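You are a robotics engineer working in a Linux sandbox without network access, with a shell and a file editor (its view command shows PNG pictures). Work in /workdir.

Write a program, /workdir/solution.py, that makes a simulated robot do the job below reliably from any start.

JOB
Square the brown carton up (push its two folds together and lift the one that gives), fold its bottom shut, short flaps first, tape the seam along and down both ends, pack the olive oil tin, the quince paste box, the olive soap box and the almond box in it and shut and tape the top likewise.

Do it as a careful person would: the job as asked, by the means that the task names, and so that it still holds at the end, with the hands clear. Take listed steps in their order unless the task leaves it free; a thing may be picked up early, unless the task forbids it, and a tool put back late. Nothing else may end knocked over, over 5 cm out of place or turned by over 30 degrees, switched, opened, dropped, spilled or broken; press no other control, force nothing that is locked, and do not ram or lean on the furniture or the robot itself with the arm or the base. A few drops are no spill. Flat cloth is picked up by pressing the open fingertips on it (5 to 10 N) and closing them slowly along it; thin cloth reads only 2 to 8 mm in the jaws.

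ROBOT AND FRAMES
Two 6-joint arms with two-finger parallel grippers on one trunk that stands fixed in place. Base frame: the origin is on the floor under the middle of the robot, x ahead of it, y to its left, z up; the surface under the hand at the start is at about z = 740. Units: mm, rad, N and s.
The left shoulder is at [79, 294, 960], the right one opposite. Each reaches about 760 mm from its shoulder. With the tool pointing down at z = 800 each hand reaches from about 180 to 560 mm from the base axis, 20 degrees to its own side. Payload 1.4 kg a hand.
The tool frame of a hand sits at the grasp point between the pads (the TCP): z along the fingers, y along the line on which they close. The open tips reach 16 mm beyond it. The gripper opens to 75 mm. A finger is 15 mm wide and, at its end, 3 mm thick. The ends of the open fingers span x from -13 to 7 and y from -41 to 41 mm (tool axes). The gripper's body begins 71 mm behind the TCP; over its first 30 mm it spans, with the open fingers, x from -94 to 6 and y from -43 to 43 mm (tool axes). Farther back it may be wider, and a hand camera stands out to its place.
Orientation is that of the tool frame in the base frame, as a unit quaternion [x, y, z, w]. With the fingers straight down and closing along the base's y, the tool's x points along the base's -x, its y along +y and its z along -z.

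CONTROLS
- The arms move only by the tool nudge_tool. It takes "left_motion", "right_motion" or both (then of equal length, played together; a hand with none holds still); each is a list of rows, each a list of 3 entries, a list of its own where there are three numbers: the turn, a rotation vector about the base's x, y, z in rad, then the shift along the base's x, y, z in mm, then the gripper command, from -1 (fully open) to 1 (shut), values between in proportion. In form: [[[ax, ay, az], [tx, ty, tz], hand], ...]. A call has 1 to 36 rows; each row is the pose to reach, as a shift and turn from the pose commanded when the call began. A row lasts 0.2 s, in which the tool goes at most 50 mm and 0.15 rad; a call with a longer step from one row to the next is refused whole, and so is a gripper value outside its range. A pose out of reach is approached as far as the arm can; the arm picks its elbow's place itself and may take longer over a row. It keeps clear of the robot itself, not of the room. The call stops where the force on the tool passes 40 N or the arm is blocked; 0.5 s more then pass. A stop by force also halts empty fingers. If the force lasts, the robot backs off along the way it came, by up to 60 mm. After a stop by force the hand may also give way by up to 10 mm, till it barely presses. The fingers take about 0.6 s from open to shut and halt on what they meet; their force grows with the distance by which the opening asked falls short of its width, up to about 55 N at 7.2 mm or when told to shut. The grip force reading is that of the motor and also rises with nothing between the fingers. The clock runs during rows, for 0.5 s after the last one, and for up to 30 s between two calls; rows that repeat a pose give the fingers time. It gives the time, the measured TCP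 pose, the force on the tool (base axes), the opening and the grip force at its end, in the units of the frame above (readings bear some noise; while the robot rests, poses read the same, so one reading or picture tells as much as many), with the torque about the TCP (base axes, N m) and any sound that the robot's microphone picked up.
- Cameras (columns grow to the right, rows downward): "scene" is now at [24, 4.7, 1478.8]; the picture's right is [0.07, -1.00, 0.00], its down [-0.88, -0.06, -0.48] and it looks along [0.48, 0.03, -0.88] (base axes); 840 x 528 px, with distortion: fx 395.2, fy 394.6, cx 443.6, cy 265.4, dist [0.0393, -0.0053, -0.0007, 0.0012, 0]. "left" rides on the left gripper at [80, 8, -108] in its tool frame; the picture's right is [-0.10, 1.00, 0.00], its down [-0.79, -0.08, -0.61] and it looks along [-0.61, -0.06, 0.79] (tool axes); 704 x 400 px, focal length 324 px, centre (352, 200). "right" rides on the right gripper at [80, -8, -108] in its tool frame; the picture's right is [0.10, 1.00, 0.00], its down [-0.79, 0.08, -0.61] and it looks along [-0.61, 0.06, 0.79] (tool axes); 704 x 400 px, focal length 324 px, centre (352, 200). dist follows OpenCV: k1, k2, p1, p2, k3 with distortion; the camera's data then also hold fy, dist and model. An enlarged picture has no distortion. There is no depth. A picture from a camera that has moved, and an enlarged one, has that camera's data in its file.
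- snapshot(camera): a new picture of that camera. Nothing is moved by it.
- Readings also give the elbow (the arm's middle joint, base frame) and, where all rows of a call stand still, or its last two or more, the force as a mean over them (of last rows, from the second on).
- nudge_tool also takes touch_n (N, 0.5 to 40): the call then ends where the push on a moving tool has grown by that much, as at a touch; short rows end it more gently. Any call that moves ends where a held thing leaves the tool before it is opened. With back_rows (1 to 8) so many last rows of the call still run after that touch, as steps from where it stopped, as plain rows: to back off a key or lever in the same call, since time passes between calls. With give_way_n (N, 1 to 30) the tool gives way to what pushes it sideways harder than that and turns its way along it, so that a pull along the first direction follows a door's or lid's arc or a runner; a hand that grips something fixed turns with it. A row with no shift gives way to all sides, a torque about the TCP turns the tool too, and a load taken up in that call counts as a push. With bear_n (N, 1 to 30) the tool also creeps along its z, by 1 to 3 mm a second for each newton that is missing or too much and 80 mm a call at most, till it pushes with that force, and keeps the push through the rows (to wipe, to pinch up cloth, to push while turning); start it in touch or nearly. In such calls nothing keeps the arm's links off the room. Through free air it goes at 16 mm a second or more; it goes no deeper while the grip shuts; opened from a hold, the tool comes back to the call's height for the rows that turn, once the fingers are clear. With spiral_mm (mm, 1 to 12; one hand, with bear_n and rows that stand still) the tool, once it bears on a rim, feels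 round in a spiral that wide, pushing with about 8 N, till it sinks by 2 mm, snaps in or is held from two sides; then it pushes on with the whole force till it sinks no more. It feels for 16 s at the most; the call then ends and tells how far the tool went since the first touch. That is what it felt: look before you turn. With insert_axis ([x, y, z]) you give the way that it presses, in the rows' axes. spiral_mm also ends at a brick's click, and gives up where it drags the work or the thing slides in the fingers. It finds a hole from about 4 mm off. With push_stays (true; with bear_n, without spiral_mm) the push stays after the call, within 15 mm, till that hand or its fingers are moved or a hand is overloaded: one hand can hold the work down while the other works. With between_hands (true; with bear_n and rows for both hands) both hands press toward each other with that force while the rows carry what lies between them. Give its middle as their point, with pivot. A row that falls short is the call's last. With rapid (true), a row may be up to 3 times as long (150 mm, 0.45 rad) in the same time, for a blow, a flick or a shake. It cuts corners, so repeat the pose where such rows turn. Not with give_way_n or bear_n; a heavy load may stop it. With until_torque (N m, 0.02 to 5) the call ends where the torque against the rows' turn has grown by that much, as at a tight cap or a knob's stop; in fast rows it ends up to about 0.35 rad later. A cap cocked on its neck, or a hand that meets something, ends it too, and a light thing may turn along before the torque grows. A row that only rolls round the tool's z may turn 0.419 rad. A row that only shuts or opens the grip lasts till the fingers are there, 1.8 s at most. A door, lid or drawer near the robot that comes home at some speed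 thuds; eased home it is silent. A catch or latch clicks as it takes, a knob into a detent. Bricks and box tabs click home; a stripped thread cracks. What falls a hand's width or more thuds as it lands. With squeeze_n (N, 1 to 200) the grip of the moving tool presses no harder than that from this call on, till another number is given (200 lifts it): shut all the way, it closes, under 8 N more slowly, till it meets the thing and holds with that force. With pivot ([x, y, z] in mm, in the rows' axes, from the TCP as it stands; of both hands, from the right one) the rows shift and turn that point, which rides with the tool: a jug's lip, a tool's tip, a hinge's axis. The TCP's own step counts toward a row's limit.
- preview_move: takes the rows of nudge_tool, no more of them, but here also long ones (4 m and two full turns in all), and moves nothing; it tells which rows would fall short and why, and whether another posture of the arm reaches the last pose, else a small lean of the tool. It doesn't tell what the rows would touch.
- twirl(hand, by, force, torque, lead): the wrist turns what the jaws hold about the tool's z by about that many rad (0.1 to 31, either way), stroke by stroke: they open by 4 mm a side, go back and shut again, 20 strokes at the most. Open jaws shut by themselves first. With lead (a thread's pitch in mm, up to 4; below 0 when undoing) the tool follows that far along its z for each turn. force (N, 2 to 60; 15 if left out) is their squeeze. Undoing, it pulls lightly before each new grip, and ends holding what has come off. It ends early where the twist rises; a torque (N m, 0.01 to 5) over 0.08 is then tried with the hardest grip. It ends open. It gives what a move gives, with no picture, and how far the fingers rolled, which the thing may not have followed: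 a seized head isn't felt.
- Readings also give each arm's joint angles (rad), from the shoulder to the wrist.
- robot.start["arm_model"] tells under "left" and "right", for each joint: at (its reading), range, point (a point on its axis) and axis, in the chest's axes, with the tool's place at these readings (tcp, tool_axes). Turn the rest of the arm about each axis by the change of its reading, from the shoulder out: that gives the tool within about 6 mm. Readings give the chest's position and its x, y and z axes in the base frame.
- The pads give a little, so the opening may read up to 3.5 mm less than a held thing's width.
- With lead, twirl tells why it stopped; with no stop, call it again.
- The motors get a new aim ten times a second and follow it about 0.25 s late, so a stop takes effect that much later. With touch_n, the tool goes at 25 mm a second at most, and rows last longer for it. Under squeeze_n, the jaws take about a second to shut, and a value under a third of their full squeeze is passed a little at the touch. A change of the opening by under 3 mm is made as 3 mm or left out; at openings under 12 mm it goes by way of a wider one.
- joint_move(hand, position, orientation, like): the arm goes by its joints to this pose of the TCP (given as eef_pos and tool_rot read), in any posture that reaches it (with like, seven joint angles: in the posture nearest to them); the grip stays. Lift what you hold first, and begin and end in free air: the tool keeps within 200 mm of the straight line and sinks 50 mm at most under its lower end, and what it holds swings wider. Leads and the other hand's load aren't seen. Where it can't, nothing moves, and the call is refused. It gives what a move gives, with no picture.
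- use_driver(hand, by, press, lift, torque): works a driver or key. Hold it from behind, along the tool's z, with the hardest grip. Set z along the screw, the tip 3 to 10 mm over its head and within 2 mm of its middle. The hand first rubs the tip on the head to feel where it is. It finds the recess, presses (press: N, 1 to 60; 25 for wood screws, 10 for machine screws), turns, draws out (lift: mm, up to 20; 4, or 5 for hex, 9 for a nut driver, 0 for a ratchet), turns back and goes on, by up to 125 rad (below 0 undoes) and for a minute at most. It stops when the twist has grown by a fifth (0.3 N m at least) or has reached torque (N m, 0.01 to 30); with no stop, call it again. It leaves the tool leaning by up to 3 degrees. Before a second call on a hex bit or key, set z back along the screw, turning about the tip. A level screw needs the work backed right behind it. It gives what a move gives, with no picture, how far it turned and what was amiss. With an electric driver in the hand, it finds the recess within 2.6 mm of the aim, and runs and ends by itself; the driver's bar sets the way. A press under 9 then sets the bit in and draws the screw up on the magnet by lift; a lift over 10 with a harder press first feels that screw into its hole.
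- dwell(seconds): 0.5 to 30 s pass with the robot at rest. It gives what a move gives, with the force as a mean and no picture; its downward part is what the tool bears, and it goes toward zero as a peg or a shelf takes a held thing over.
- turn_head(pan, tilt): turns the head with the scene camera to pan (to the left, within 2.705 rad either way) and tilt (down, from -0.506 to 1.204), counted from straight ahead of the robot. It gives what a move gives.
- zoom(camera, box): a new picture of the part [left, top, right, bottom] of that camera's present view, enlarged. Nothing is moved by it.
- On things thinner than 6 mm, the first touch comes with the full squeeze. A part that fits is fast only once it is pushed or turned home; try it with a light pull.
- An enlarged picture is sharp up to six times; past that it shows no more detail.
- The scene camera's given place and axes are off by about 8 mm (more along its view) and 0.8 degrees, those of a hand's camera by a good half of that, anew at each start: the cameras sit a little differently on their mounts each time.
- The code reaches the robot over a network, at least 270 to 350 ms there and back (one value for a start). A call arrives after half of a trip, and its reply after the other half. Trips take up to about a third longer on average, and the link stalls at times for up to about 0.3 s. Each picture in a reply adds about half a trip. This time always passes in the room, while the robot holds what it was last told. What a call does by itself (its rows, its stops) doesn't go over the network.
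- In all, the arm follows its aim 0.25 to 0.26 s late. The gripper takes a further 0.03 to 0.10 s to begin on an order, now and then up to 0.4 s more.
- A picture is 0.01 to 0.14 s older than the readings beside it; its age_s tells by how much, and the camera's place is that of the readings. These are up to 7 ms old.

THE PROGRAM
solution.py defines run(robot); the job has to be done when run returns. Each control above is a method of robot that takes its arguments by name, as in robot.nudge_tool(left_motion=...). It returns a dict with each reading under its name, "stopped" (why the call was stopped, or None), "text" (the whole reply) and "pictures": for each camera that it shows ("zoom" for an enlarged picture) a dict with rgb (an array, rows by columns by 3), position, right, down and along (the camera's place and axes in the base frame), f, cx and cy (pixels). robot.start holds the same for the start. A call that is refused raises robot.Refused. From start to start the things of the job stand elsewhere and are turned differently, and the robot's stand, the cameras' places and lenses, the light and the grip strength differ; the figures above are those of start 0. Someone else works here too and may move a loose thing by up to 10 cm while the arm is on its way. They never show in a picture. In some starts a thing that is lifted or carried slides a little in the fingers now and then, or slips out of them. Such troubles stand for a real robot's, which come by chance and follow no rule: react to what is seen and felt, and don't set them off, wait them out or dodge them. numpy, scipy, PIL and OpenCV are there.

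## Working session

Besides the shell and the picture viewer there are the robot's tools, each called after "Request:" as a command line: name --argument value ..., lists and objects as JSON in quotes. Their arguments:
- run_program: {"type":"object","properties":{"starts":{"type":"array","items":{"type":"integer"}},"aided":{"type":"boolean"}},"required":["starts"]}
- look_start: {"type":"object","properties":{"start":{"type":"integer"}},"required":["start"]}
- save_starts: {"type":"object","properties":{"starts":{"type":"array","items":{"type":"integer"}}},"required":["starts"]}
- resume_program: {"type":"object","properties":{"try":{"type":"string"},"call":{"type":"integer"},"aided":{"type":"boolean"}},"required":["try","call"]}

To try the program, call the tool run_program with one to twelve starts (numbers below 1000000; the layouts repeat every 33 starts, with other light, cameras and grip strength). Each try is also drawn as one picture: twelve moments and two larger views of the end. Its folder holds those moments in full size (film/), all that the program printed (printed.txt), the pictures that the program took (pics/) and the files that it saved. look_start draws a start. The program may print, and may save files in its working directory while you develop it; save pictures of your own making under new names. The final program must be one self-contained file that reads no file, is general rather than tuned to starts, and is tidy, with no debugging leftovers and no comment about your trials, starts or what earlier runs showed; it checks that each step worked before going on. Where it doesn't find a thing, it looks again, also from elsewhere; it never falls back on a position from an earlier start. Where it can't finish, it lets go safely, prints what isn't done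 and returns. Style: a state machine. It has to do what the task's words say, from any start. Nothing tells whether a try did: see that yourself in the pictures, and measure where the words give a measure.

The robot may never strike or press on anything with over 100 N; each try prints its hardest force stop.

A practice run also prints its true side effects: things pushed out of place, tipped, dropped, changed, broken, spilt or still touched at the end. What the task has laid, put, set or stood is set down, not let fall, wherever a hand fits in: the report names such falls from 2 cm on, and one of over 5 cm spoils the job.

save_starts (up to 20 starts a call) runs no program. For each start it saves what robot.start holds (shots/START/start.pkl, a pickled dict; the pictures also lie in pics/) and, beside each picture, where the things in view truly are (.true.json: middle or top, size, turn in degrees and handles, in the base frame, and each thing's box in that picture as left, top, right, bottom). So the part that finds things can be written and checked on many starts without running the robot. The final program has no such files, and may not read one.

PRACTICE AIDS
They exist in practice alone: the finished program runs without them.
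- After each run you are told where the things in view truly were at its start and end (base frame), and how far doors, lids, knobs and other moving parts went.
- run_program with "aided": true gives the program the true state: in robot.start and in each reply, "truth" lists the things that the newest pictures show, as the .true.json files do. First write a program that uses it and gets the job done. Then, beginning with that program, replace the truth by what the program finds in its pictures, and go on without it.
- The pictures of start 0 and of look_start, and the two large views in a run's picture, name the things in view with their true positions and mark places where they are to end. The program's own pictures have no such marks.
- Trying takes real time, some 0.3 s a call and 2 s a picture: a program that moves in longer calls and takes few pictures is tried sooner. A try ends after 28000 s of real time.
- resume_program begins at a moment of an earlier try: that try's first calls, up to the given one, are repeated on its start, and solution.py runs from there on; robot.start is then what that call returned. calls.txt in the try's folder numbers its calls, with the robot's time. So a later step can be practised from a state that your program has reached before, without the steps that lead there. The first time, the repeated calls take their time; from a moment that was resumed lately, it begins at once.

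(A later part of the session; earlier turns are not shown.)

```bash
cd /workdir && cat src/a_base.py; cat dv lg sh dev/ttrace.py
```

```text
"""Squares up the brown carton, tapes its bottom, packs the four goods and tapes its top.

Lengths are in mm, forces in N and angles in degrees, all in the robot's base frame unless said otherwise.
"""
import re
from collections import Counter
from contextlib import suppress
from itertools import product
from typing import NamedTuple

import cv2
import numpy as np
from scipy import ndimage
from scipy.optimize import least_squares
from scipy.spatial.transform import Rotation

# ---------------------------------------------------------------------------------------------- geometry

TABLE = 740.0
X, Y, Z = np.eye(3)
SIDE = {'left': 1.0, 'right': -1.0}
ramp = np.interp


class Trouble(Exception):
    """A step did not go as planned."""


def vec(*values):
    return np.array(values, float)


def norm(v):
    return float(np.linalg.norm(v))


def unit(v):
    return np.asarray(v, float) / norm(v)


def sin(angle):
    return np.sin(np.radians(angle))


def cos(angle):
    return np.cos(np.radians(angle))


def bearing(v):
    return float(np.degrees(np.arctan2(v[1], v[0])))


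def wrap(angle, period=360):
    return (angle + period / 2) % period - period / 2


def rot_x(angle):
    c, s = cos(angle), sin(angle)
    return np.array([[1, 0, 0], [0, c, -s], [0, s, c]])


def rot_y(angle):
    c, s = cos(angle), sin(angle)
    return np.array([[c, 0, s], [0, 1, 0], [-s, 0, c]])


def rot_z(angle):
    c, s = cos(angle), sin(angle)
    return np.array([[c, -s, 0], [s, c, 0], [0, 0, 1]])


def rot(axis, angle):
    return Rotation.from_rotvec(unit(axis) * np.radians(angle)).as_matrix()


def rotvec(matrix):
    return Rotation.from_matrix(matrix).as_rotvec()


class Place(NamedTuple):
    """Where the middle of a thing is, seen from above, and how the thing is turned."""
    x: float
    y: float
    yaw: float

    @property
    def xy(self):
        return vec(self.x, self.y)

    @property
    def R(self):
        return rot_z(self.yaw)

    def at(self, x, y, z):
        """The point with these coordinates in the thing's axes; z is the height over the floor."""
        return vec(self.x, self.y, 0) + self.R @ vec(x, y, z)

    def local(self, points):
        return (np.asarray(points) - vec(self.x, self.y, 0)) @ self.R

    def shifted(self, x, y, yaw=0.0):
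        return Place(*self.at(x, y, 0)[:2], self.yaw + yaw)

    def toward(self, other, share):
        return Place(*(np.array(self) + (np.array(other) - np.array(self)) * share))

    def near(self, other, mm, degrees):
        return norm(self.xy - other.xy) <= mm and abs(wrap(self.yaw - other.yaw, 180)) <= degrees


class Pose(NamedTuple):
    """A pose of the tool and the opening of its fingers (None: as it is)."""
    p: np.ndarray
    R: np.ndarray
    gap: float = None

    def moved(self, shift):
        return self._replace(p=self.p + shift)

    def opened(self, gap):
        return self._replace(gap=gap)

    @property
    def tips(self):
        return self.p + self.R[:, 2] * TIP


# ---------------------------------------------------------------------------------------------- the arms

TIP = 16.0
OPEN, SHUT = 75.0, 0.0
DOWN = rot_y(180)
SHOULDER = {hand: vec(60, 300 * side, 960) for hand, side in SIDE.items()}
UPPER_ARM, FOREARM, WRIST = 264.0, np.hypot(245, 60), 74.0
ELBOW_BEND = bearing((245, 60))
HAND = vec(44, 0, 166.3)
JOINT_MIN = np.degrees([-2.583, -1.536, 0.035, -1.536, 0.035, -2.059])
JOINT_MAX = np.degrees([3.019, 2.059, 3.054, 1.536, 3.107, 2.059])
JOINT_STIFFNESS = np.radians([80, 80, 80, 10, 10, 10])  # N m a degree


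def forward(hand, q):
    """The tool's pose at these joint angles, and the places of shoulder, elbow and wrist."""
    mirror = -SIDE[hand]
    base = rot_z(mirror * q[0])
    shoulder = SHOULDER[hand] + base @ X * 20
    elbow = shoulder + base @ rot_y(q[1]) @ Z * UPPER_ARM
    wrist = elbow + base @ rot_y(q[1] + q[2] - ELBOW_BEND) @ Z * FOREARM
    pitched = base @ rot_y(q[1] + q[2] + q[3])
    centre = wrist + pitched @ Z * WRIST
    R = pitched @ rot_x(mirror * (q[4] - 90)) @ rot_z(mirror * q[5])
    return Pose(centre + R @ HAND, R), (shoulder, elbow, wrist, centre)


def inverse(hand, pose):
    """Joint angles for a pose (None if it is too far) and the degrees left to the nearest limit."""
    mirror = -SIDE[hand]
    d = pose.p - pose.R @ HAND - SHOULDER[hand]
    swing = bearing(d)
    M = rot_z(-swing) @ pose.R
    pitch = wrap(bearing((M[2, 2], M[0, 2])) - 123) + 123
    yaw = -np.degrees(np.arcsin(np.clip(M[1, 2], -1, 1)))
    roll = bearing((rot_x(-yaw) @ rot_y(-pitch) @ M)[:, 0])
    out, up = norm(d[:2]) - 20 - WRIST * sin(pitch), d[2] - WRIST * cos(pitch)
    lack = np.hypot(out, up) - UPPER_ARM - FOREARM
    if lack > 0:
        return None, -1 - lack
    bend = np.degrees(np.arccos(max(-1, (out ** 2 + up ** 2 - UPPER_ARM ** 2 - FOREARM ** 2)
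                                    / (2 * UPPER_ARM * FOREARM))))
    lift = bearing((up, out)) - bearing((UPPER_ARM + FOREARM * cos(bend), FOREARM * sin(bend)))
    elbow = bend + ELBOW_BEND
    q = vec(mirror * swing, lift, elbow, pitch - lift - elbow, mirror * yaw + 90, mirror * roll)
    return q, min(np.min(q - JOINT_MIN), np.min(JOINT_MAX - q), bend)


def margin(hand, pose):
    return inverse(hand, pose)[1]


def reachable(hand, pose):
    """The pose itself, or one near it that the arm can take."""
    q, left = inverse(hand, pose)
    if left >= 1.7:
        return pose
    while q is None or q[2] - ELBOW_BEND < 3:
        pose = pose.moved(-2 * unit(pose.p - pose.R @ HAND - SHOULDER[hand]))
        q, left = inverse(hand, pose)
    return forward(hand, np.clip(q, JOINT_MIN + 1.8, JOINT_MAX - 1.8))[0].opened(pose.gap)


def loaded(hand, pose, *loads):
    """The command under which the soft arm rests at the pose while it exerts the loads (force, point)."""
    pose = reachable(hand, pose)
    q = inverse(hand, pose)[0]
    force = sum(f for f, _ in loads)
    moment = sum(np.cross(point - pose.p, f) for f, point in loads)
    torques = []
    for step in np.degrees(np.eye(6) * 1e-5):
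        other = forward(hand, q + step)[0]
        torques.append(((other.p - pose.p) @ force + rotvec(other.R @ pose.R.T) @ moment) / 1e-2)
    return forward(hand, q + vec(*torques) / JOINT_STIFFNESS)[0].opened(pose.gap)


def tips_at(point, R, gap=None):
    return Pose(point - R[:, 2] * TIP, R, gap)


def pressing(hand, point, R, force, gap=None):
    """The command that makes the fingertips push with a force at a point."""
    return loaded(hand, tips_at(point, R, gap), (force, point))


def aim(heading, tilt, lean=0.0):
    """The tool tilted from straight down toward a heading, and leaned sideways."""
    return rot_z(heading) @ rot_x(lean) @ rot_y(-tilt) @ DOWN


def outward(hand, point):
    return bearing(point[:2] - SHOULDER[hand][:2])


def upright(hand, point, R, least=0.0, spare=7.0):
    """R, tilted away from the shoulder as little as it takes to put the fingertips at a point."""
    axis = -rot_z(outward(hand, point)) @ Y
    for tilt in np.arange(least, 72):
        tilted = rot(axis, tilt) @ R
        if margin(hand, tips_at(point, tilted)) > spare:
            break
    return tilted


def hull(pose):
    """Points on the outline of a hand."""
    half = (OPEN if pose.gap is None else pose.gap) / 2 + 3
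    points = [(-44 + 40 * cos(a), 40 * sin(a), z) for a in range(0, 360, 60) for z in (-110, -170, -210)]
    for s in (-1, 1):
        for t in (0, 0.3, 0.6, 1):
            points += [(-13 - 79 * t, s * (half + 10 * t), 16 - 70 * t), (7, s * (half + 28 * t), 16 - 76 * t)]
        points += [(x, 43 * s, z) for x in (-94, -44, 6) for z in (-73, -101)]
        points += [(x, 30 * s, z) for x in (65, 100) for z in (-105, -140)]
    return pose.p + np.array(points) @ pose.R.T


class Arms:
    """Moves the hands along waypoints and keeps track of what they were last told."""

    def __init__(self, robot):
        self.robot = robot
        self.reply = robot.start
        self.told = {hand: self.pose(hand) for hand in SIDE}
        self.adrift, self.heard = set(), Counter()

    def pose(self, hand):
        return Pose(vec(*self.reply[hand + '_eef_pos']),
                    Rotation.from_quat(self.reply[hand + '_tool_rot']).as_matrix(), self.gap(hand))

    def gap(self, hand):
        return self.reply[hand + '_grip_width']

    def force(self, hand):
        return vec(*self.reply[hand + '_contact_force'])

    def lag(self, hand):
        return self.told[hand].p - self.pose(hand).p

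    def move(self, paths, speed=150, turn=35, hold=0, **options):
        """Takes each hand through its pose or list of poses, in step, and rests for `hold` rows."""
        rows = self._rows(paths, min(speed * 0.2, 48), min(turn * 0.2, 8.3), hold)
        while any(rows.values()):
            motions = {hand + '_motion': [self._row(hand, pose) for pose in poses[:36]] for hand, poses in rows.items()}
            try:
                self.reply = self.robot.nudge_tool(**motions, **options)
            except self.robot.Refused as refusal:
                raise Trouble(f'a move was refused: {refusal}')
            self.heard.update(re.findall(r'\b(?:rip|snap)\b', self.reply['text']))
            short = re.search(r'out of reach.*?row (\d+).*?short by ([\d.]+) mm', self.reply['text'])
            done = int(short[1]) if short else 36
            self.told.update({hand: poses[:done][-1] for hand, poses in rows.items()})
            rows = {hand: poses[done:] for hand, poses in rows.items()}
            if self.reply['stopped']:
                self.told = {hand: self.pose(hand).opened(pose.gap) for hand, pose in self.told.items()}
                self.adrift.update(SIDE)
                raise Trouble(self.reply['stopped'])
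            if short:
                self.adrift.update(rows)
                if float(short[2]) > 25:
                    raise Trouble('a pose was out of reach')

    def _row(self, hand, pose):
        start = self.told[hand]
        return [rotvec(pose.R @ start.R.T).tolist(), (pose.p - start.p).tolist(),
                float(np.clip(1 - 2 * pose.gap / OPEN, -1, 1))]

    def _rows(self, paths, step, turn, hold):
        paths = {hand: [path] if isinstance(path, Pose) else list(path) for hand, path in paths.items()}
        last = {hand: self.told[hand] for hand in paths}
        rows = {hand: [] for hand in paths}
        for k in range(max(map(len, paths.values()))):
            goals = {hand: reachable(hand, path[min(k, len(path) - 1)]) for hand, path in paths.items()}
            turns = {hand: rotvec(goals[hand].R @ last[hand].R.T) for hand in paths}
            count = int(np.ceil(max(0.5, *(norm(goals[hand].p - last[hand].p) / step for hand in paths),
                                    *(np.degrees(norm(v)) / turn for v in turns.values()))))
            for hand, goal in goals.items():
                start = last[hand]
                gap = start.gap if goal.gap is None else goal.gap
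                for share in np.arange(1, count + 1) / count:
                    R = Rotation.from_rotvec(turns[hand] * share).as_matrix() @ start.R
                    rows[hand].append(reachable(hand, Pose(start.p + (goal.p - start.p) * share, R, gap)))
                last[hand] = goal.opened(gap)
        return {hand: poses + poses[-1:] * hold for hand, poses in rows.items()}

    def grip(self, gaps, hold=3, squeeze=200):
        self.move({hand: self.told[hand].opened(gap) for hand, gap in gaps.items()}, hold=hold, squeeze_n=squeeze)

    def anchor(self, hand):
        """Makes the command known again after a stop; the hand must be in free air."""
        if hand in self.adrift:
            pose = self.told[hand]
            self.reply = self.robot.joint_move(hand=hand, position=pose.p.tolist(),
                                               orientation=Rotation.from_matrix(pose.R).as_quat().tolist())
            self.adrift.discard(hand)

    def travel(self, goals, height, speed=200, turn=41, hold=1, **options):
        """Takes the hands to their goals by way of the joints, lifted over `height` (a function of points)."""
        self.move({hand: self._arch(hand, goal, height) for hand, goal in goals.items()}, speed, turn, hold, **options)

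    def _arch(self, hand, goal, height, steps=12):
        start = self.told[hand]
        q0, q1 = (inverse(hand, reachable(hand, pose))[0] for pose in (start, goal))
        gap = start.gap if goal.gap is None else goal.gap
        poses = [forward(hand, q0 + (q1 - q0) * share)[0].opened(gap) for share in np.linspace(0, 1, steps + 1)]
        lifts = vec(*(max(0, np.max(height(points) - points[:, 2])) for points in map(hull, poses)))
        lifts[[0, -1]] = 0
        index = np.arange(steps + 1)
        for k in np.flatnonzero(lifts):
            lifts = np.maximum(lifts, ramp(index, [0, k, steps], [0, lifts[k], 0]))
        return [pose.moved(Z * lift) for pose, lift in zip(poses[1:], lifts[1:])]


def rest_pose(hand, heading):
    """A pose to the side, from which the arm hides nothing of the table."""
    heading *= SIDE[hand]
    return Pose(SHOULDER[hand] + rot_z(heading) @ vec(330, 0, 50), aim(heading, 25), SHUT)


REST = {'left': rest_pose('left', 40), 'right': rest_pose('right', 50)}
#!/bin/bash
# dv [stop state] [run call [state]]: builds the practice program
cd /workdir; r=""; [ -n "$2" ] && r=$(ls -d /workdir/runs/$2* | head -1)
cat src/{a_base,b_pic,c_find,d_eyes,e_plan,f_moves,g_job,z_dev}.py > solution.py
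echo "STOP='$1'; RESUME=('$r',${3:-0},'$4'); FIX=${FIX:-1}; TROUBLES=${TR:-1}" >> solution.py; python3 -m py_compile solution.py
#!/bin/bash
# lg run [lines] : condensed log
for d in /workdir/runs/$1*; do echo "== $(basename $d)"; python3 - $d/log.txt ${2:-200} "${3:-}" <<'P'
import sys,re
out=[];prev=None
for l in open(sys.argv[1]):
    l=l.rstrip()
    if re.search(r'heard: rip(, rip)*$',l) or '^^^' in l or not l.strip(): continue
    if l.startswith('  T ') or l.startswith('    gun') and 'BAD' not in l: continue
    if l.startswith('    gun') and 'BAD' not in l or 'roller err' in l: continue
    l=re.sub(r'out of reach, approached as far as the arm can: row \d+ \(','OOR(',l); l=re.sub(r'\(hand on something outside\).*|\(the readings.*| and [\d.]+ rad\)|\(1 is at the shoulder\)','',l)
    if 'BAD' not in l: l=re.sub(r'err \[.*?\] |t90|\b(r|l|b)w=\d+','',l)
    l=re.sub(r'\s+',' ',l).replace('[ ','[').replace('. ',' ').replace('.]',']').replace('carton [','[')
    k=re.sub(r'[\d.]+','',l)
    if k==prev and 'OOR' in l: continue
    prev=k
    if re.match(r'\w+: ',l): l='!! '+l[:60]
    if l.startswith('[') : out.append(re.sub(r' t\d+\]',']',l))
    elif out: out[-1]+=' |'+l[:150]
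if sys.argv[3]: out=[o for o in out if re.search(sys.argv[3],o)]
print('\n'.join(o[:330] for o in out[-int(sys.argv[2]):]))
P
done
#!/usr/bin/env python3
# sh run cols width call...   montage of the pictures of these calls (fN: film frame; run:call switches the run)
import sys,glob; sys.path.insert(0,'/workdir/dev')
from h import *
r=sys.argv[1]; ims=[]
for c in sys.argv[4:]:
    if ':' in c: r,c=c.split(':')
    if c[0]=='f': fs=[(sorted(glob.glob(f'/workdir/runs/{r}*/film/*'))[int(c[1:])],c)]
    else:
        a,_,b=c.partition('-'); fs=[(s['file'],f"{s['run'][9:]} {s['n']} {s['tag']}") for s in shots(r) if int(a)<=s['n']<=int(b or a)]
    for f,t in fs:
        im=np.array(Image.open(f).convert('RGB')); w=int(sys.argv[3]); ims.append(label(cv2.resize(im,(w,im.shape[0]*w//im.shape[1]),interpolation=cv2.INTER_AREA),t))
save(ims,int(sys.argv[2]))
_mv=Taping.move
def _m(s,*p,**k):
    _mv(s,*p,**k); print('  T',s.arms.robot.n,s.roller().round(),(s.arms.force('right')@s.top.carton.R).round()[1:],'L',(s.top.carton.local(s.arms.pose('left').tips)-Z*s.top.z).round(),round(norm(s.arms.lag('left'))),*re.findall(r'\b(?:rip|snap)\b',s.arms.reply['text']))
Taping.move=_m
```

```bash
cd /workdir && cat src/z_dev.py; for r in 124_start38 124_start41 124_start42; do echo == $r; grep -n -E '^  T |^\[.* tape|tape:' runs/$r/log.txt | head -90 | cut -c1-120; done
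```

```text
import sys, builtins, pickle, json, io, traceback
np.set_printoptions(suppress=True,precision=1,linewidth=200)
def print(*a):
    with open('log.txt','a') as f: builtins.print(*a,file=f)
class Spy:
    def __init__(s,robot): s._r=robot; s.start=robot.start; s.Refused=robot.Refused; s.n=0; s.truth={}; s.tag=''; s.t=0; s.job=None; s.all={}
    def __getattr__(s,name):
        f=getattr(s._r,name)
        def call(**k):
            s.n+=1; r=f(**k); s.t=r.get('t',s.t)
            if name in('snapshot','zoom'):
                tr=r.get('truth',[]); tr=tr if isinstance(tr,list) else tr.get('things',[])
                s.truth={t['name']:t for t in tr}; s.all.update(s.truth); j=s.job
                with open('shots.jsonl','a') as o: o.write(json.dumps(dict(n=s.n,tag=s.tag,end=j.end.name,mount=j.eyes.mount.tolist(),white=None if j.eyes.white is None else j.eyes.white.tolist(),truth=s.truth,carton=j.carton and list(map(float,j.carton)),poses={h:[j.arms.pose(h).p.tolist(),j.arms.pose(h).R.tolist()] for h in SIDE}))+'\n')
            elif name!='turn_head':
                ex=[l[:110] if 'reach' not in l else l[:260] for l in r['text'].split('\n') if l and not l.startswith(('stops so','t:','left_','right_','chest','head pan','left joints','right joints'))]
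                if ex: print('   >>',s.n,*ex)
            return r
        return call
class P_(pickle.Pickler):
    def persistent_id(s,o):
        if isinstance(o,Spy): return 'spy'
        if isinstance(o,type) and globals().get(o.__name__) is o and o.__module__==__name__: return o.__name__
        if o is BOTTOM: return 'BOTTOM'
        if o is TOP: return 'TOP'
def true_carton(T):
    f=T.get('brown carton')
    if not f: return None
    p=Place(*f['centre'][:2],wrap(f['yaw']+90)); z=f['centre'][2]
    w=rot_z(p.yaw)@X; p=p._replace(yaw=wrap(p.yaw,180))
    if z<760: return Place(p.x,p.y,wrap(f['yaw']+90)) if abs(f['tilt'])<45 and 'flat' in T else p
    if z>880: return p
    return p.shifted(76.7 if z>840 else -76.7,0)
def flaps(T): return ' '.join(''.join(w[0] for w in n.split()[2:])+f"={t['now']:.0f}" for n,t in sorted(T.items()) if 'now' in t and 'carton' in n)
class Dev(Job):
    same=0
    def step(s,state):
        spy=s.arms.robot; spy.tag=state
        with open(f'state_{spy.n}.pkl','wb') as f: P_(f).dump((state,s.__dict__,spy.all))
        print(f'[{spy.n} t{spy.t:.0f}]',state)
        if STOP and STOP==state+(':'+s.end.name)*(':' in STOP) and spy.n>RESUME[1]: s.rest(); s.eyes.close_up(np.concatenate(placed(s.carton,s.shape))); print('   ',true_carton(spy.truth),flaps(spy.truth)); return None
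        s.same=s.same+1 if getattr(s,'prev',0)==(state,len(s.goods)) else 0; s.prev=state,len(s.goods)
        if s.same>(12 if state=='clear' else 5): raise ValueError('loop')
        if s.resumed: state,s.resumed=s.resumed,None; return state
        return super().step(state)
    def let_go(s):
        super().let_go(); s.troubles=getattr(s,'troubles',0)+1
        if s.troubles>=TROUBLES: s.eyes.view(); raise ValueError('troubles')
    def search(s,name,finder,least,around=None):
        def f(v):
            r=finder(v); s.grade=r[0]
            if r[0]<=least: print('    low grade',name,round(r[0],2),r[1] and vec(*r[1]))
            return r
        return super().search(name,f,least,around)
    def cmp(s,name,est,tr,extra='',always=True,per=180):
        if tr is None: print('   ',name,vec(*est),'no truth'); return est
        e=vec(est.x-tr.x,est.y-tr.y,wrap(est.yaw-tr.yaw,per)); bad=norm(e[:2])>8 or abs(e[2])>5
        if always or bad: print('   ',name,vec(*tr).round(),'err',e,f'g{s.grade:.2f}',extra,'BAD'*bool(bad))
        return tr if FIX and (norm(e[:2])>10 or abs(e[2])>8) else est
    def see_flat(s):
        super().see_flat(); t=s.arms.robot.truth.get('brown carton')
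        s.carton=s.cmp('flat',s.carton,t and Place(*t['centre'][:2],t['yaw']).shifted(75,0,90),per=360)
    def see_good(s,g,view=None):
        s.grade=0; super().see_good(g,view); t=s.arms.robot.truth.get(g.name)
        if t: s.goods[g]=s.cmp(g.name,s.goods[g],Place(*t['centre'][:2],t['yaw']),f"tilt{t['tilt']}",False)
    def see_carton(s,*a):
        v=super().see_carton(*a); T=s.arms.robot.truth; s.carton=s.cmp('carton',s.carton,true_carton(T),f"{v if len(v) else ''} t{T.get('brown carton',{}).get('tilt')} {flaps(T)}"); return v
    def on_its_side(s,o):
        v=super().on_its_side(o); T=s.arms.robot.truth; print('    side' if v else '    not side',vec(*s.carton).round(),f'g{s.grade:.2f}',T.get('brown carton',{}).get('centre'),true_carton(T) and vec(*true_carton(T)).round()); return v
    def see_gun(s):
        super().see_gun(); t=s.arms.robot.truth.get('green tape gun')
        s.cmp('gun',s.gun_place.shifted(141,-51,-180),t and Place(*t['centre'][:2],t['yaw']),f"tilt{t and t['tilt']}")
    def shift_good(s,sh):
        print('    shift',sh.good.name,'carry' if sh.carried else 'drag',vec(*s.goods[sh.good]).round(),vec(*sh.goal).round()); super().shift_good(sh)
    def approach(s,*a,**k):
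        r=super().approach(*a,**k)
        if not r: print('    moved!',s.arms.robot.n)
        return r
    def true_roller(s):
        r,G=s.gun.felt(); g=s.arms.robot.truth.get('green tape gun')
        if not g: return None
        psi=bearing(G[:,2])+90; t=rot_z(psi)@X; d=vec(*g['handles'][0])-g['centre']; al=bearing((d@t,d[2]))+8.7
        G2=rot(t,90-g['tilt'])@rot_z(psi-90)@rot_x(al)@np.roll(np.eye(3),1,0); true=vec(*g['centre'])-G2@vec(137,55,0)
        print('    roller off',(true-r)@s.carton.R,'slope',round(al),'tilt',g['tilt']); return true
    def see_roller(s):
        r=super().see_roller(); t=s.true_roller()
        if t is not None:
            e=r-t; ray=unit(t-s.eyes.last.eye); print('    roller err',e@s.carton.R,'across',(e-ray*(e@ray))@s.carton.R)
        return r
def run(robot):
    spy=Spy(robot)
    if RESUME[0]:
        class U(pickle.Unpickler):
            def persistent_load(s,k): return spy if k=='spy' else globals()[k]
        state,d,spy.all=U(open(f'{RESUME[0]}/state_{RESUME[1]}.pkl','rb')).load(); job=Dev.__new__(Dev); job.__dict__={**Job(spy).__dict__,**d}; job.resumed=RESUME[2] or state; job.arms.__dict__.setdefault('heard',Counter()); spy.n=RESUME[1]
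    else: job=Dev(spy); job.resumed=None
    spy.job=job
    try: job.run()
    except Exception: print(traceback.format_exc()[-(600,60)[isinstance(sys.exc_info()[1],ValueError)]:])
== 124_start38
29:[138 t350] tape
31:[149 t379] tape
37:  T 171 [  -5. -138.  -62.] [-3. -3.] L [-4. 41. 10.] 90
38:  T 172 [  -4. -137.  -62.] [ 1. -6.] L [-4. 41. 10.] 90
39:  T 173 [  -2. -116.  -62.] [-7. -3.] L [-4. 39. 10.] 81
41:  T 174 [  -1. -117.  -21.] [-3. -6.] L [-4. 39. 10.] 81 rip
42:  T 175 [  -0. -117.    2.] [-3. -6.] L [-4. 39. 10.] 81
43:  T 176 [  -3. -132.   26.] [ 0. -7.] L [-4. 41.  9.] 90
44:  T 177 [ -3. -95.  29.] [-4. -2.] L [-4. 41.  9.] 90
46:  T 178 [  1. -93.  21.] [-2.  4.] L [-4. 41.  9.] 90 snap rip
48:  T 179 [ -1. -73.  19.] [-3.  7.] L [-4. 41.  9.] 90 rip
50:  T 181 [ 3. 81. 11.] [-1.  7.] L [98. 31. 47.] 3 rip rip rip rip
52:  T 183 [ -4. 118.  15.] [-2. -3.] L [23. 10.  9.] 91 rip
53:  T 184 [ -2. 139.  11.] [-2. -3.] L [23. 10.  9.] 91
54:  T 185 [  1. 141.  -4.] [ 1. -2.] L [23. 10.  9.] 91
55:  T 186 [ -0. 140.  -9.] [ 1. -3.] L [23. 10.  9.] 91
57:  T 187 [  0. 130. -14.] [ 7. -4.] L [19. 16.  9.] 95 rip
59:  T 188 [ -2. 131. -54.] [ 5. -2.] L [19. 16.  9.] 95 rip
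60:  T 189 [  1. 130. -64.] [ 8. -4.] L [19. 16.  9.] 95
61:  T 190 [ -1. 150. -58.] [-3. -4.] L [19. 14.  9.] 89
66:[200 t513] tape
72:  T 221 [  -6. -137.  -66.] [-3. -4.] L [-2. 52.  9.] 84
73:  T 222 [  -4. -137.  -63.] [ 1. -6.] L [-2. 52.  9.] 84
74:  T 223 [  -0. -140.  -56.] [ 0. -6.] L [-2. 52.  9.] 84
75:  T 224 [   1. -116.  -55.] [-8. -3.] L [-1. 51. 10.] 76
76:  T 225 [   2. -116.  -15.] [-3. -7.] L [-1. 51. 10.] 76
77:tape: the tape did not take on the right end
83:[236 t602] tape
85:[246 t624] tape
91:  T 268 [  -5. -138.  -62.] [-4. -3.] L [-1. 53.  9.] 83
92:  T 269 [  -3. -138.  -62.] [-0. -5.] L [-1. 53.  9.] 83
93:  T 270 [  -3. -117.  -62.] [-6. -4.] L [-0. 52.  9.] 74
95:  T 271 [  -2. -117.  -20.] [-4. -6.] L [-0. 52. 10.] 74 rip
96:  T 272 [   0. -118.    0.] [-4. -6.] L [-1. 52. 10.] 74
97:  T 273 [  -2. -130.   26.] [-0. -6.] L [-1. 53.  9.] 83
98:  T 274 [ -3. -96.  31.] [-3. -2.] L [-1. 53.  9.] 83
100:  T 275 [  1. -94.  19.] [-0.  2.] L [-1. 53.  9.] 83 rip
102:  T 276 [  1. -72.  17.] [-2.  7.] L [-1. 53.  9.] 83 rip
104:  T 278 [ 3. 81. 11.] [-1.  7.] L [99. 32. 47.] 3 rip rip rip rip
106:  T 280 [ -4. 118.  15.] [-2. -3.] L [24. 10. 10.] 91 rip
107:  T 281 [ -3. 141.  11.] [-3. -3.] L [24. 10. 10.] 92
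108:  T 282 [ -2. 140.  -5.] [-1. -2.] L [24. 10. 10.] 92
110:  T 283 [  1. 135.  -9.] [ 9. -4.] L [19. 17.  9.] 96 rip
112:  T 284 [  2. 136. -50.] [ 7. -3.] L [19. 17.  9.] 96 rip
113:  T 285 [  5. 135. -59.] [ 8. -5.] L [18. 18.  9.] 96
114:  T 286 [  7. 134. -57.] [ 8. -4.] L [18. 18.  9.] 96
116:  T 287 [ -1. 118. -55.] [ 6. -6.] L [18. 18.  9.] 96 snap
117:  T 288 [ -1. 149. -57.] [-2. -5.] L [20. 13. 10.] 91
156:[444 t1141] tape
158:[455 t1168] tape
164:  T 477 [  -3. -139.  -55.] [-1. -3.] L [-3. 42.  9.] 97
166:  T 478 [  -6. -117.  -64.] [-4. -4.] L [-3. 40. 10.] 86 rip
168:  T 479 [  -2. -116.  -23.] [-3. -6.] L [-3. 40. 10.] 86 rip snap rip
169:  T 480 [   0. -117.   -1.] [-4. -6.] L [-3. 40. 10.] 86
170:  T 481 [  -2. -130.   29.] [ 0. -6.] L [-3. 42.  9.] 97
171:  T 482 [ -2. -95.  30.] [-1. -4.] L [-3. 42.  9.] 97
173:  T 483 [  3. -94.  21.] [-2.  4.] L [-3. 42.  9.] 97 rip
175:  T 484 [  2. -71.  19.] [-2.  5.] L [-3. 42.  9.] 97 rip
177:  T 486 [ 2. 81. 11.] [-3.  7.] L [99. 30. 49.] 4 rip rip rip rip
179:  T 488 [ -5. 118.  16.] [-0. -2.] L [23.  9.  9.] 92 rip
180:  T 489 [ -2. 140.  13.] [-2. -4.] L [23.  8.  9.] 92
181:  T 490 [  3. 141.  -4.] [ 0. -2.] L [23.  9.  9.] 92
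182:  T 491 [  1. 141.  -8.] [ 1. -2.] L [23.  9.  9.] 92
183:  T 492 [ -1. 141. -12.] [ 2. -4.] L [23.  9.  9.] 92
185:  T 493 [  0. 137. -15.] [ 8. -4.] L [19. 16.  8.] 97 rip
187:  T 494 [ -0. 137. -57.] [ 8. -1.] L [19. 16.  8.] 96 rip snap rip
189:  T 495 [  1. 137. -68.] [ 9. -6.] L [19. 16.  8.] 96 rip
190:  T 496 [ -0. 152. -59.] [-1. -3.] L [21. 13.  8.] 90
195:[506 t1302] tape
201:  T 527 [  -4. -138.  -58.] [-2. -4.] L [-3. 56.  8.] 89
203:  T 528 [  -5. -118.  -65.] [-4. -4.] L [-2. 55.  8.] 77 rip
205:  T 529 [  -0. -117.  -21.] [-4. -7.] L [-2. 55.  8.] 77 rip snap rip
206:  T 530 [   1. -118.   -2.] [-5. -6.] L [-2. 55.  8.] 77
207:  T 531 [  -2. -129.   29.] [-1. -6.] L [-2. 56.  8.] 88
208:  T 532 [ -2. -96.  29.] [-1. -5.] L [-2. 56.  8.] 88
210:  T 533 [  1. -93.  18.] [-2.  4.] L [-2. 56.  8.] 88 rip
212:  T 534 [ -1. -71.  17.] [-2.  6.] L [-2. 56.  8.] 88 rip
214:  T 536 [ 3. 82. 11.] [-1.  6.] L [101.  30.  48.] 4 rip rip rip rip
216:  T 538 [ -4. 118.  16.] [-1. -1.] L [24.  9.  9.] 92 rip
217:  T 539 [ -1. 141.  13.] [-2. -3.] L [24.  9.  9.] 92
218:  T 540 [  1. 141.  -5.] [ 0. -2.] L [24.  9.  9.] 92
219:  T 541 [ -1. 139.  -7.] [ 0. -3.] L [24.  9.  9.] 92
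221:  T 542 [  1. 135. -12.] [ 7. -4.] L [19. 15.  8.] 98 rip
223:  T 543 [ -1. 135. -54.] [ 8. -2.] L [19. 15.  8.] 97 rip snap rip
225:  T 544 [  1. 135. -66.] [ 9. -6.] L [19. 16.  8.] 97 rip
226:  T 545 [ -1. 151. -59.] [-1. -4.] L [21. 13.  8.] 90
231:[555 t1430] tape
237:  T 576 [  -3. -139.  -56.] [-2. -3.] L [-3. 54.  8.] 89
239:  T 577 [  -5. -119.  -64.] [-5. -4.] L [-2. 53.  9.] 78 rip
241:  T 578 [   0. -119.  -20.] [-5. -6.] L [-2. 53.  9.] 78 rip snap rip
== 124_start41
24:[114 t288] tape
26:[125 t316] tape
31:  T 143 [  -3. -139.  -63.] [-3. -3.] L [-6. 43.  6.] 86
32:  T 144 [  -3. -138.  -63.] [ 0. -5.] L [-6. 43.  6.] 86
33:  T 145 [  -2. -139.  -60.] [ 0. -6.] L [-6. 43.  6.] 86
34:  T 146 [   1. -123.  -55.] [-7. -4.] L [-6. 42.  6.] 77
36:  T 147 [   1. -123.  -16.] [-2. -8.] L [-6. 42.  6.] 77 rip
37:  T 148 [   2. -123.    2.] [-4. -5.] L [-6. 42.  6.] 77
38:  T 149 [  -1. -133.   26.] [-0. -5.] L [-6. 43.  5.] 86
39:  T 150 [  -2. -104.   30.] [-4. -2.] L [-6. 43.  5.] 86
41:  T 151 [ -3. -94.  15.] [-3.  4.] L [-6. 43.  5.] 86 rip
43:  T 152 [  0. -63.  16.] [-3.  6.] L [-6. 43.  5.] 86 rip
45:  T 154 [10. 88. 17.] [-2.  8.] L [100.  30.  47.] 2 rip rip rip rip
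47:  T 156 [ -1. 121.  18.] [-1. -1.] L [27.  8.  9.] 92 rip
48:  T 157 [ -2. 139.  12.] [-2. -5.] L [27.  8.  9.] 92
49:  T 158 [  1. 140.  -4.] [ 1. -3.] L [27.  8.  9.] 92
50:  T 159 [ -0. 140.  -9.] [ 1. -3.] L [27.  8.  9.] 92
52:  T 160 [ -7. 121. -13.] [ 4. -4.] L [21. 15.  8.] 96 rip
54:  T 161 [ -8. 122. -53.] [ 6. -2.] L [21. 15.  8.] 96 rip
55:  T 162 [ -4. 122. -62.] [ 7. -3.] L [21. 15.  8.] 96
56:  T 163 [ -3. 122. -64.] [ 6. -5.] L [21. 15.  8.] 96
57:  T 164 [ -2. 111. -53.] [ 6. -4.] L [20. 15.  8.] 96
58:  T 165 [ 12. 117. -43.] [ 7. -3.] L [20. 15.  9.] 96
59:  T 166 [ -3. 149. -59.] [-1. -5.] L [21. 12.  9.] 91
105:[368 t944] tape
107:[378 t969] tape
112:  T 396 [  -4. -142.  -58.] [-2. -4.] L [-4. 45.  5.] 91
114:  T 397 [  -3. -121.  -65.] [-6. -6.] L [-4. 44.  5.] 79 rip
116:  T 398 [  -0. -122.  -21.] [-6. -5.] L [-4. 44.  5.] 80 rip snap rip
118:  T 399 [   3. -121.    1.] [-5. -6.] L [-4. 44.  5.] 80 rip
119:  T 400 [  -3. -131.   27.] [-0. -5.] L [-4. 45.  5.] 91
120:  T 401 [  -2. -101.   28.] [-3. -4.] L [-4. 45.  5.] 91
121:  T 402 [  -2. -101.   29.] [-1. -4.] L [-4. 45.  5.] 91
123:  T 403 [ -5. -91.  17.] [0. 1.] L [-4. 45.  5.] 91 rip
125:  T 404 [  0. -65.  17.] [-2.  6.] L [-4. 45.  5.] 91 rip
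128:  T 406 [10. 86. 17.] [-1.  8.] L [100.  30.  49.] 4 rip rip rip rip
130:  T 408 [ -4. 116.  18.] [-2. -1.] L [27.  9.  8.] 91 rip
131:  T 409 [ -3. 140.  11.] [-4. -4.] L [27.  9.  8.] 91
132:  T 410 [  1. 141.  -4.] [ 0. -3.] L [27.  9.  8.] 91
133:  T 411 [ -0. 142.  -9.] [-0. -2.] L [27.  9.  8.] 91
135:  T 412 [  1. 137. -14.] [ 9. -3.] L [21. 14.  8.] 97 rip
137:  T 413 [  1. 139. -56.] [ 8. -1.] L [21. 14.  8.] 97 rip snap rip
139:  T 414 [  4. 139. -68.] [ 8. -5.] L [21. 14.  8.] 97 rip
140:  T 415 [ -1. 151. -62.] [-1. -5.] L [21. 12.  8.] 90
145:[426 t1096] tape
150:  T 443 [  -4. -141.  -59.] [-2. -4.] L [-7. 57.  4.] 84
152:  T 444 [  -4. -120.  -66.] [-8. -5.] L [-7. 57.  5.] 73 rip
154:  T 445 [  -3. -121.  -21.] [-4. -6.] L [-7. 57.  5.] 73 rip snap rip
155:  T 446 [  -1. -121.   -1.] [-3. -7.] L [-7. 57.  5.] 73
156:  T 447 [  -3. -131.   28.] [ 2. -7.] L [-8. 57.  4.] 84
157:  T 448 [ -3. -98.  30.] [-3. -4.] L [-8. 57.  4.] 84
159:  T 449 [ -1. -93.  16.] [-3.  4.] L [-8. 57.  4.] 84 rip
161:  T 450 [  1. -63.  17.] [-3.  4.] L [-8. 57.  4.] 84 rip
163:  T 452 [11. 86. 17.] [-1.  7.] L [99. 30. 48.] 4 rip rip rip rip
165:  T 454 [ -4. 116.  18.] [-2. -2.] L [28.  8.  8.] 92 rip
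166:  T 455 [ -2. 140.  13.] [-2. -3.] L [28.  8.  8.] 92
167:  T 456 [  2. 141.  -3.] [ 1. -2.] L [27.  8.  8.] 92
168:  T 457 [  0. 141.  -8.] [ 0. -2.] L [27.  8.  8.] 92
170:  T 458 [  1. 136. -15.] [ 8. -2.] L [22. 14.  8.] 98 rip
172:  T 459 [  1. 138. -56.] [ 8. -2.] L [22. 14.  8.] 98 rip snap rip
174:  T 460 [  4. 138. -67.] [ 9. -5.] L [21. 14.  8.] 98 rip
175:  T 461 [ -1. 151. -60.] [-1. -5.] L [23. 10.  8.] 91
180:[472 t1217] tape
185:  T 489 [  -2. -140.  -56.] [-2. -4.] L [-6. 58.  4.] 83
187:  T 490 [  -4. -122.  -65.] [-6. -4.] L [-6. 58.  4.] 72 rip
189:  T 491 [  -1. -122.  -22.] [-4. -7.] L [-6. 58.  4.] 72 rip snap rip
191:  T 492 [  -0. -122.   -0.] [-4. -6.] L [-6. 58.  4.] 72 rip
192:  T 493 [  -2. -130.   26.] [ 0. -7.] L [-6. 58.  4.] 83
193:  T 494 [  -3. -100.   28.] [-3. -4.] L [-6. 58.  4.] 83
194:  T 495 [  -4. -100.   28.] [-1. -6.] L [-6. 58.  4.] 83
195:  T 496 [  -1. -102.   34.] [ 0. -6.] L [-6. 58.  4.] 83
197:  T 497 [ -2. -91.  18.] [-3.  3.] L [-6. 58.  4.] 83 rip
199:  T 498 [  1. -63.  18.] [-2.  7.] L [-6. 58.  4.] 83 rip
201:  T 500 [11. 87. 18.] [-2.  7.] L [100.  30.  48.] 3 rip rip rip
204:  T 502 [ -4. 116.  19.] [-1. -2.] L [26.  9.  8.] 91 rip
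205:  T 503 [ -4. 139.  14.] [-3. -3.] L [26.  9.  8.] 91
206:  T 504 [  1. 141.  -2.] [ 0. -2.] L [26.  9.  8.] 91
207:  T 505 [ -1. 140.  -9.] [ 0. -3.] L [25.  9.  8.] 91
209:  T 506 [ -1. 136. -16.] [ 6. -2.] L [21. 15.  8.] 96 rip
211:  T 507 [ -0. 138. -59.] [ 7. -2.] L [21. 15.  8.] 96 rip snap rip
212:  T 508 [  2. 137. -68.] [10. -5.] L [21. 15.  8.] 96
213:  T 509 [ -3. 150. -63.] [-1. -5.] L [23. 12.  8.] 89
218:[520 t1341] tape
223:  T 537 [  -3. -141.  -56.] [-2. -4.] L [-8. 57.  4.] 84
225:  T 538 [  -3. -120.  -66.] [-5. -5.] L [-8. 57.  4.] 73 rip
227:  T 539 [   0. -119.  -22.] [-4. -7.] L [-8. 57.  4.] 73 rip snap rip
229:  T 540 [   1. -120.   -1.] [-3. -7.] L [-8. 57.  4.] 73 rip
230:  T 541 [  -3. -131.   28.] [ 2. -6.] L [-8. 57.  4.] 84
231:  T 542 [ -3. -98.  29.] [-3. -3.] L [-8. 57.  4.] 84
233:  T 543 [  0. -92.  16.] [-3.  4.] L [-8. 57.  4.] 84 rip
== 124_start42
28:[136 t355] tape
30:[148 t385] tape
35:  T 170 [  -7. -136.  -65.] [-2. -4.] L [ 5. 42.  5.] 85
36:  T 171 [  -1. -138.  -57.] [-0. -6.] L [ 5. 42.  5.] 85
37:  T 172 [  -2. -114.  -62.] [-0. -6.] L [ 5. 40.  5.] 75
38:  T 173 [  -0. -113.  -18.] [-3. -7.] L [ 5. 40.  6.] 75
39:tape: the tape did not take on the right end
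43:[184 t481] tape
45:[194 t504] tape
50:  T 216 [  -5. -138.  -64.] [-5. -4.] L [ 6. 43.  5.] 84
51:  T 217 [  -3. -137.  -62.] [ 0. -5.] L [ 6. 43.  5.] 84
52:  T 218 [  -1. -122.  -60.] [-7. -3.] L [ 6. 42.  5.] 74
54:  T 219 [   0. -121.  -19.] [-5. -6.] L [ 6. 42.  6.] 74 rip
55:  T 220 [   1. -122.    0.] [-3. -6.] L [ 6. 42.  6.] 74
56:  T 221 [  -3. -129.   26.] [-1. -5.] L [ 6. 44.  5.] 83
57:  T 222 [ -3. -99.  28.] [-3. -3.] L [ 6. 44.  5.] 83
58:  T 223 [ -3. -99.  29.] [ 1. -6.] L [ 6. 44.  5.] 83
60:  T 224 [  0. -96.  22.] [-2.  3.] L [ 6. 44.  5.] 83 rip
62:  T 225 [  2. -70.  21.] [-2.  7.] L [ 6. 44.  5.] 83 rip
64:  T 227 [ 7. 85. 14.] [-3.  6.] L [100.  32.  47.] 3 rip rip rip rip
66:  T 229 [ -3. 121.  15.] [-1. -2.] L [28. 12.  3.] 86 rip
67:  T 230 [ -3. 141.   9.] [-1. -4.] L [28. 12.  3.] 86
68:  T 231 [ -0. 142.  -6.] [-0. -3.] L [27. 12.  3.] 86
69:  T 232 [  0. 141.  -9.] [ 2. -2.] L [27. 12.  3.] 86
71:  T 233 [ -1. 125. -12.] [ 6. -4.] L [21. 18.  3.] 91 rip
73:  T 234 [ -5. 125. -52.] [ 6. -1.] L [21. 18.  3.] 91 rip
74:  T 235 [ -1. 125. -62.] [ 7. -4.] L [21. 19.  3.] 91
75:  T 236 [ -2. 124. -64.] [ 6. -5.] L [21. 19.  3.] 91
76:  T 237 [  1. 114. -54.] [ 6. -3.] L [21. 19.  3.] 91
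77:  T 238 [ 16. 118. -41.] [ 7. -2.] L [21. 19.  3.] 91
78:  T 239 [ -1. 151. -58.] [-1. -5.] L [22. 14.  3.] 86
116:[412 t1074] tape
118:[422 t1100] tape
123:  T 444 [  -3. -139.  -57.] [-1. -3.] L [ 6. 44.  4.] 92
125:  T 445 [  -5. -118.  -67.] [-5. -5.] L [ 7. 43.  5.] 80 rip
127:  T 446 [  -0. -118.  -23.] [-4. -6.] L [ 7. 43.  5.] 80 rip snap rip
129:  T 447 [  -0. -119.   -0.] [-4. -6.] L [ 7. 43.  5.] 80 rip
130:  T 448 [  -4. -129.   27.] [-2. -6.] L [ 6. 44.  4.] 92
131:  T 449 [ -3. -97.  29.] [-2. -3.] L [ 6. 44.  4.] 92
133:  T 450 [ -0. -91.  17.] [-3.  4.] L [ 6. 44.  4.] 92 rip
135:  T 451 [  0. -67.  17.] [-3.  6.] L [ 6. 44.  4.] 92 rip
137:  T 453 [ 6. 86. 11.] [-2.  7.] L [99. 30. 49.] 5 rip rip rip rip
139:  T 455 [ -4. 119.  16.] [-2. -2.] L [27. 12.  3.] 86 rip
140:  T 456 [ -3. 141.  12.] [-2. -2.] L [27. 12.  3.] 86
141:  T 457 [  3. 143.  -5.] [ 0. -3.] L [27. 12.  3.] 86
142:  T 458 [  0. 142. -10.] [ 3. -4.] L [27. 12.  3.] 86
143:  T 459 [ -1. 142. -14.] [ 3. -4.] L [27. 12.  3.] 86
145:  T 460 [  2. 138. -14.] [ 9. -4.] L [21. 19.  2.] 91 rip
147:  T 461 [  2. 139. -54.] [ 9. -2.] L [21. 19.  2.] 91 rip snap rip
149:  T 462 [  4. 138. -64.] [10. -5.] L [21. 20.  2.] 91 rip
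150:  T 463 [  0. 153. -57.] [ 1. -5.] L [23. 14.  2.] 85
155:[473 t1236] tape
160:  T 494 [  -4. -138.  -59.] [-2. -4.] L [ 3. 58.  4.] 83
162:  T 495 [  -7. -115.  -68.] [-4. -5.] L [ 4. 58.  4.] 72 rip
164:  T 496 [  -3. -115.  -22.] [-3. -7.] L [ 4. 58.  4.] 72 rip snap rip
165:  T 497 [  -1. -115.   -3.] [-4. -6.] L [ 4. 58.  4.] 72
166:  T 498 [  -5. -129.   26.] [-1. -6.] L [ 3. 58.  4.] 83
167:  T 499 [ -3. -92.  28.] [-3. -4.] L [ 3. 58.  4.] 83
168:  T 500 [ -3. -92.  28.] [-1. -5.] L [ 3. 58.  4.] 83
169:  T 501 [ -1. -94.  34.] [ 0. -5.] L [ 3. 58.  4.] 83
171:  T 502 [ -1. -87.  21.] [-2.  3.] L [ 3. 58.  4.] 83 rip
173:  T 503 [  2. -70.  20.] [-3.  8.] L [ 3. 58.  4.] 83 rip
175:  T 505 [ 6. 86. 12.] [-1.  7.] L [99. 31. 49.] 4 rip rip rip rip
177:  T 507 [ -5. 118.  15.] [-3. -0.] L [29. 13.  2.] 85 rip
178:  T 508 [ -2. 140.  14.] [-1. -3.] L [27. 14.  2.] 85
179:  T 509 [ 10. 147.   4.] [ 1. -1.] L [27. 14.  2.] 85
180:  T 510 [  1. 147. -14.] [ 2. -1.] L [27. 13.  2.] 85
181:  T 511 [ -0. 147. -19.] [ 6. -5.] L [27. 14.  2.] 85
183:  T 512 [ -1. 124. -11.] [ 7. -6.] L [21. 19.  2.] 91 snap rip rip
185:  T 513 [ -6. 125. -54.] [ 8. -1.] L [21. 19.  2.] 90 rip snap rip
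187:  T 514 [ -4. 124. -63.] [ 9. -6.] L [21. 19.  2.] 90 rip
188:  T 515 [ -1. 149. -57.] [-1. -2.] L [22. 17.  2.] 84
193:[525 t1370] tape
197:tape: a pose was out of reach
198:[533 t1393] tape
202:tape: a pose was out of reach
```

```bash
cd /workdir && ls runs/124_start38 | grep -v state_ ; ls runs/124_start38/film; ./lg 124_start38 14; ./sh 124_start38 2 700 503-506 f11 && cat src/c_find.py | sed -n '/def tape_holds/,$p'
```

```text
calls.txt
film
film.png
log.txt
pics
printed.txt
shots.jsonl
solution.py
00_0s.png
01_98s.png
02_387s.png
03_517s.png
04_798s.png
05_1119s.png
06_1309s.png
07_1522s.png
08_1693s.png
09_1751s.png
10_1874s.png
11_1974s.png
== 124_start38
[553] check_tape | [454 -76 49] g0.97 [83.5] 
[555] tape | [454 -76 49] g0.97  | low grade tape gun 0.37 [635.8 -600.2 202.5] | roller off [0.4 -14.9 4.4] slope 81 tilt 90 | >> 578 heard: rip, snap, rip | >> 592 heard: rip, snap, rip | >> 596 heard: snap
[596] lay_gun
[602] check_tape | [454 -76 49] g0.97 [83.9] 
[604] tape | [454 -76 49] g0.97  | low grade tape gun 0.36 [629.1 -602.3 202 ] | roller off [0.1 -14.5 3.8] slope 81 tilt 90 | >> 627 heard: rip, snap, rip | >> 641 heard: rip, snap, rip | >> 645 heard: snap
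[645] lay_gun
[651] check_tape | [454 -76 49] g0.98 [84.2] 
[653] tape | [454 -76 49] g0.97  | low grade tape gun 0.37 [633.3 -603.7 202.5] | >> 667 stopped in row 1 (right hand): the force on the tool passed its limit at 40 N  |!! tape: stopped in row 1 (right hand): the force on the tool p
[671] lay_gun
[676] check_tape | [455 -76 49] g0.98 [83.5] 
[679] tape | [455 -76 49] g0.97  | low grade tape gun 0.37 [638.8 -605.2 201.5] | roller off [3.2 -13.6 3.8] slope 82 tilt 91 | >> 702 heard: rip, snap, rip | >> 715 heard: rip, snap, rip | >> 719 heard: snap
[719] lay_gun
[725] check_tape | [455 -76 49] g0.97 [83.9] 
[727] tape | [455 -76 49] g0.97  | low grade tape gun 0.37 [631.7 -605.2 201.5] | roller off [-0.3 -15.9 4 ] slope 81 tilt 90 | >> 750 heard: rip, snap, rip | >> 764 heard: rip, snap, rip | >> 768 heard: snap |Not done: the job stopped at "lay_gun".
def tape_holds(view, carton, hinge):
    """Whether the tape, which is of a stronger colour than the card, lies along the seam and well down the left end."""
    def strength(x, y, z):
        return ndimage.map_coordinates(view.strength, view.project(carton.at(x, y, hinge + z)[None])[:, ::-1].T, order=1)[0]

    def excess(y, z):
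        return min(strength(x, y, z) for x in (-6, 6)) - min(strength(x, y, z) for x in (-55, 55))

    return (all(excess(y, 4) > 0.07 for y in range(-104, 105, 13))
            and all(excess(HALF_LONG, z) > 0.18 for z in (-16, -24, -32)))


def find_flat(view, hidden):
    """The flat carton: its middle, turned so that y points to the fold of the upper short wall."""
    brown = view.warm * (1 - hidden) * (1 - rise(view.strength, 0.42, 0.55))
    starts = [(*seed, yaw) for seed in peaks(view, brown, TABLE, 300, 3) for yaw in range(0, 180, 10)]
    if not starts:
        return 0, None
    grade, place, _ = fit_carton(view, hidden, lambda: [FLAT], starts)
    place = min((place, place.shifted(0, 0, 180)), key=lambda p: view.share(view.value, placed(p, SLITS)))
    return grade, place._replace(yaw=wrap(place.yaw))
```

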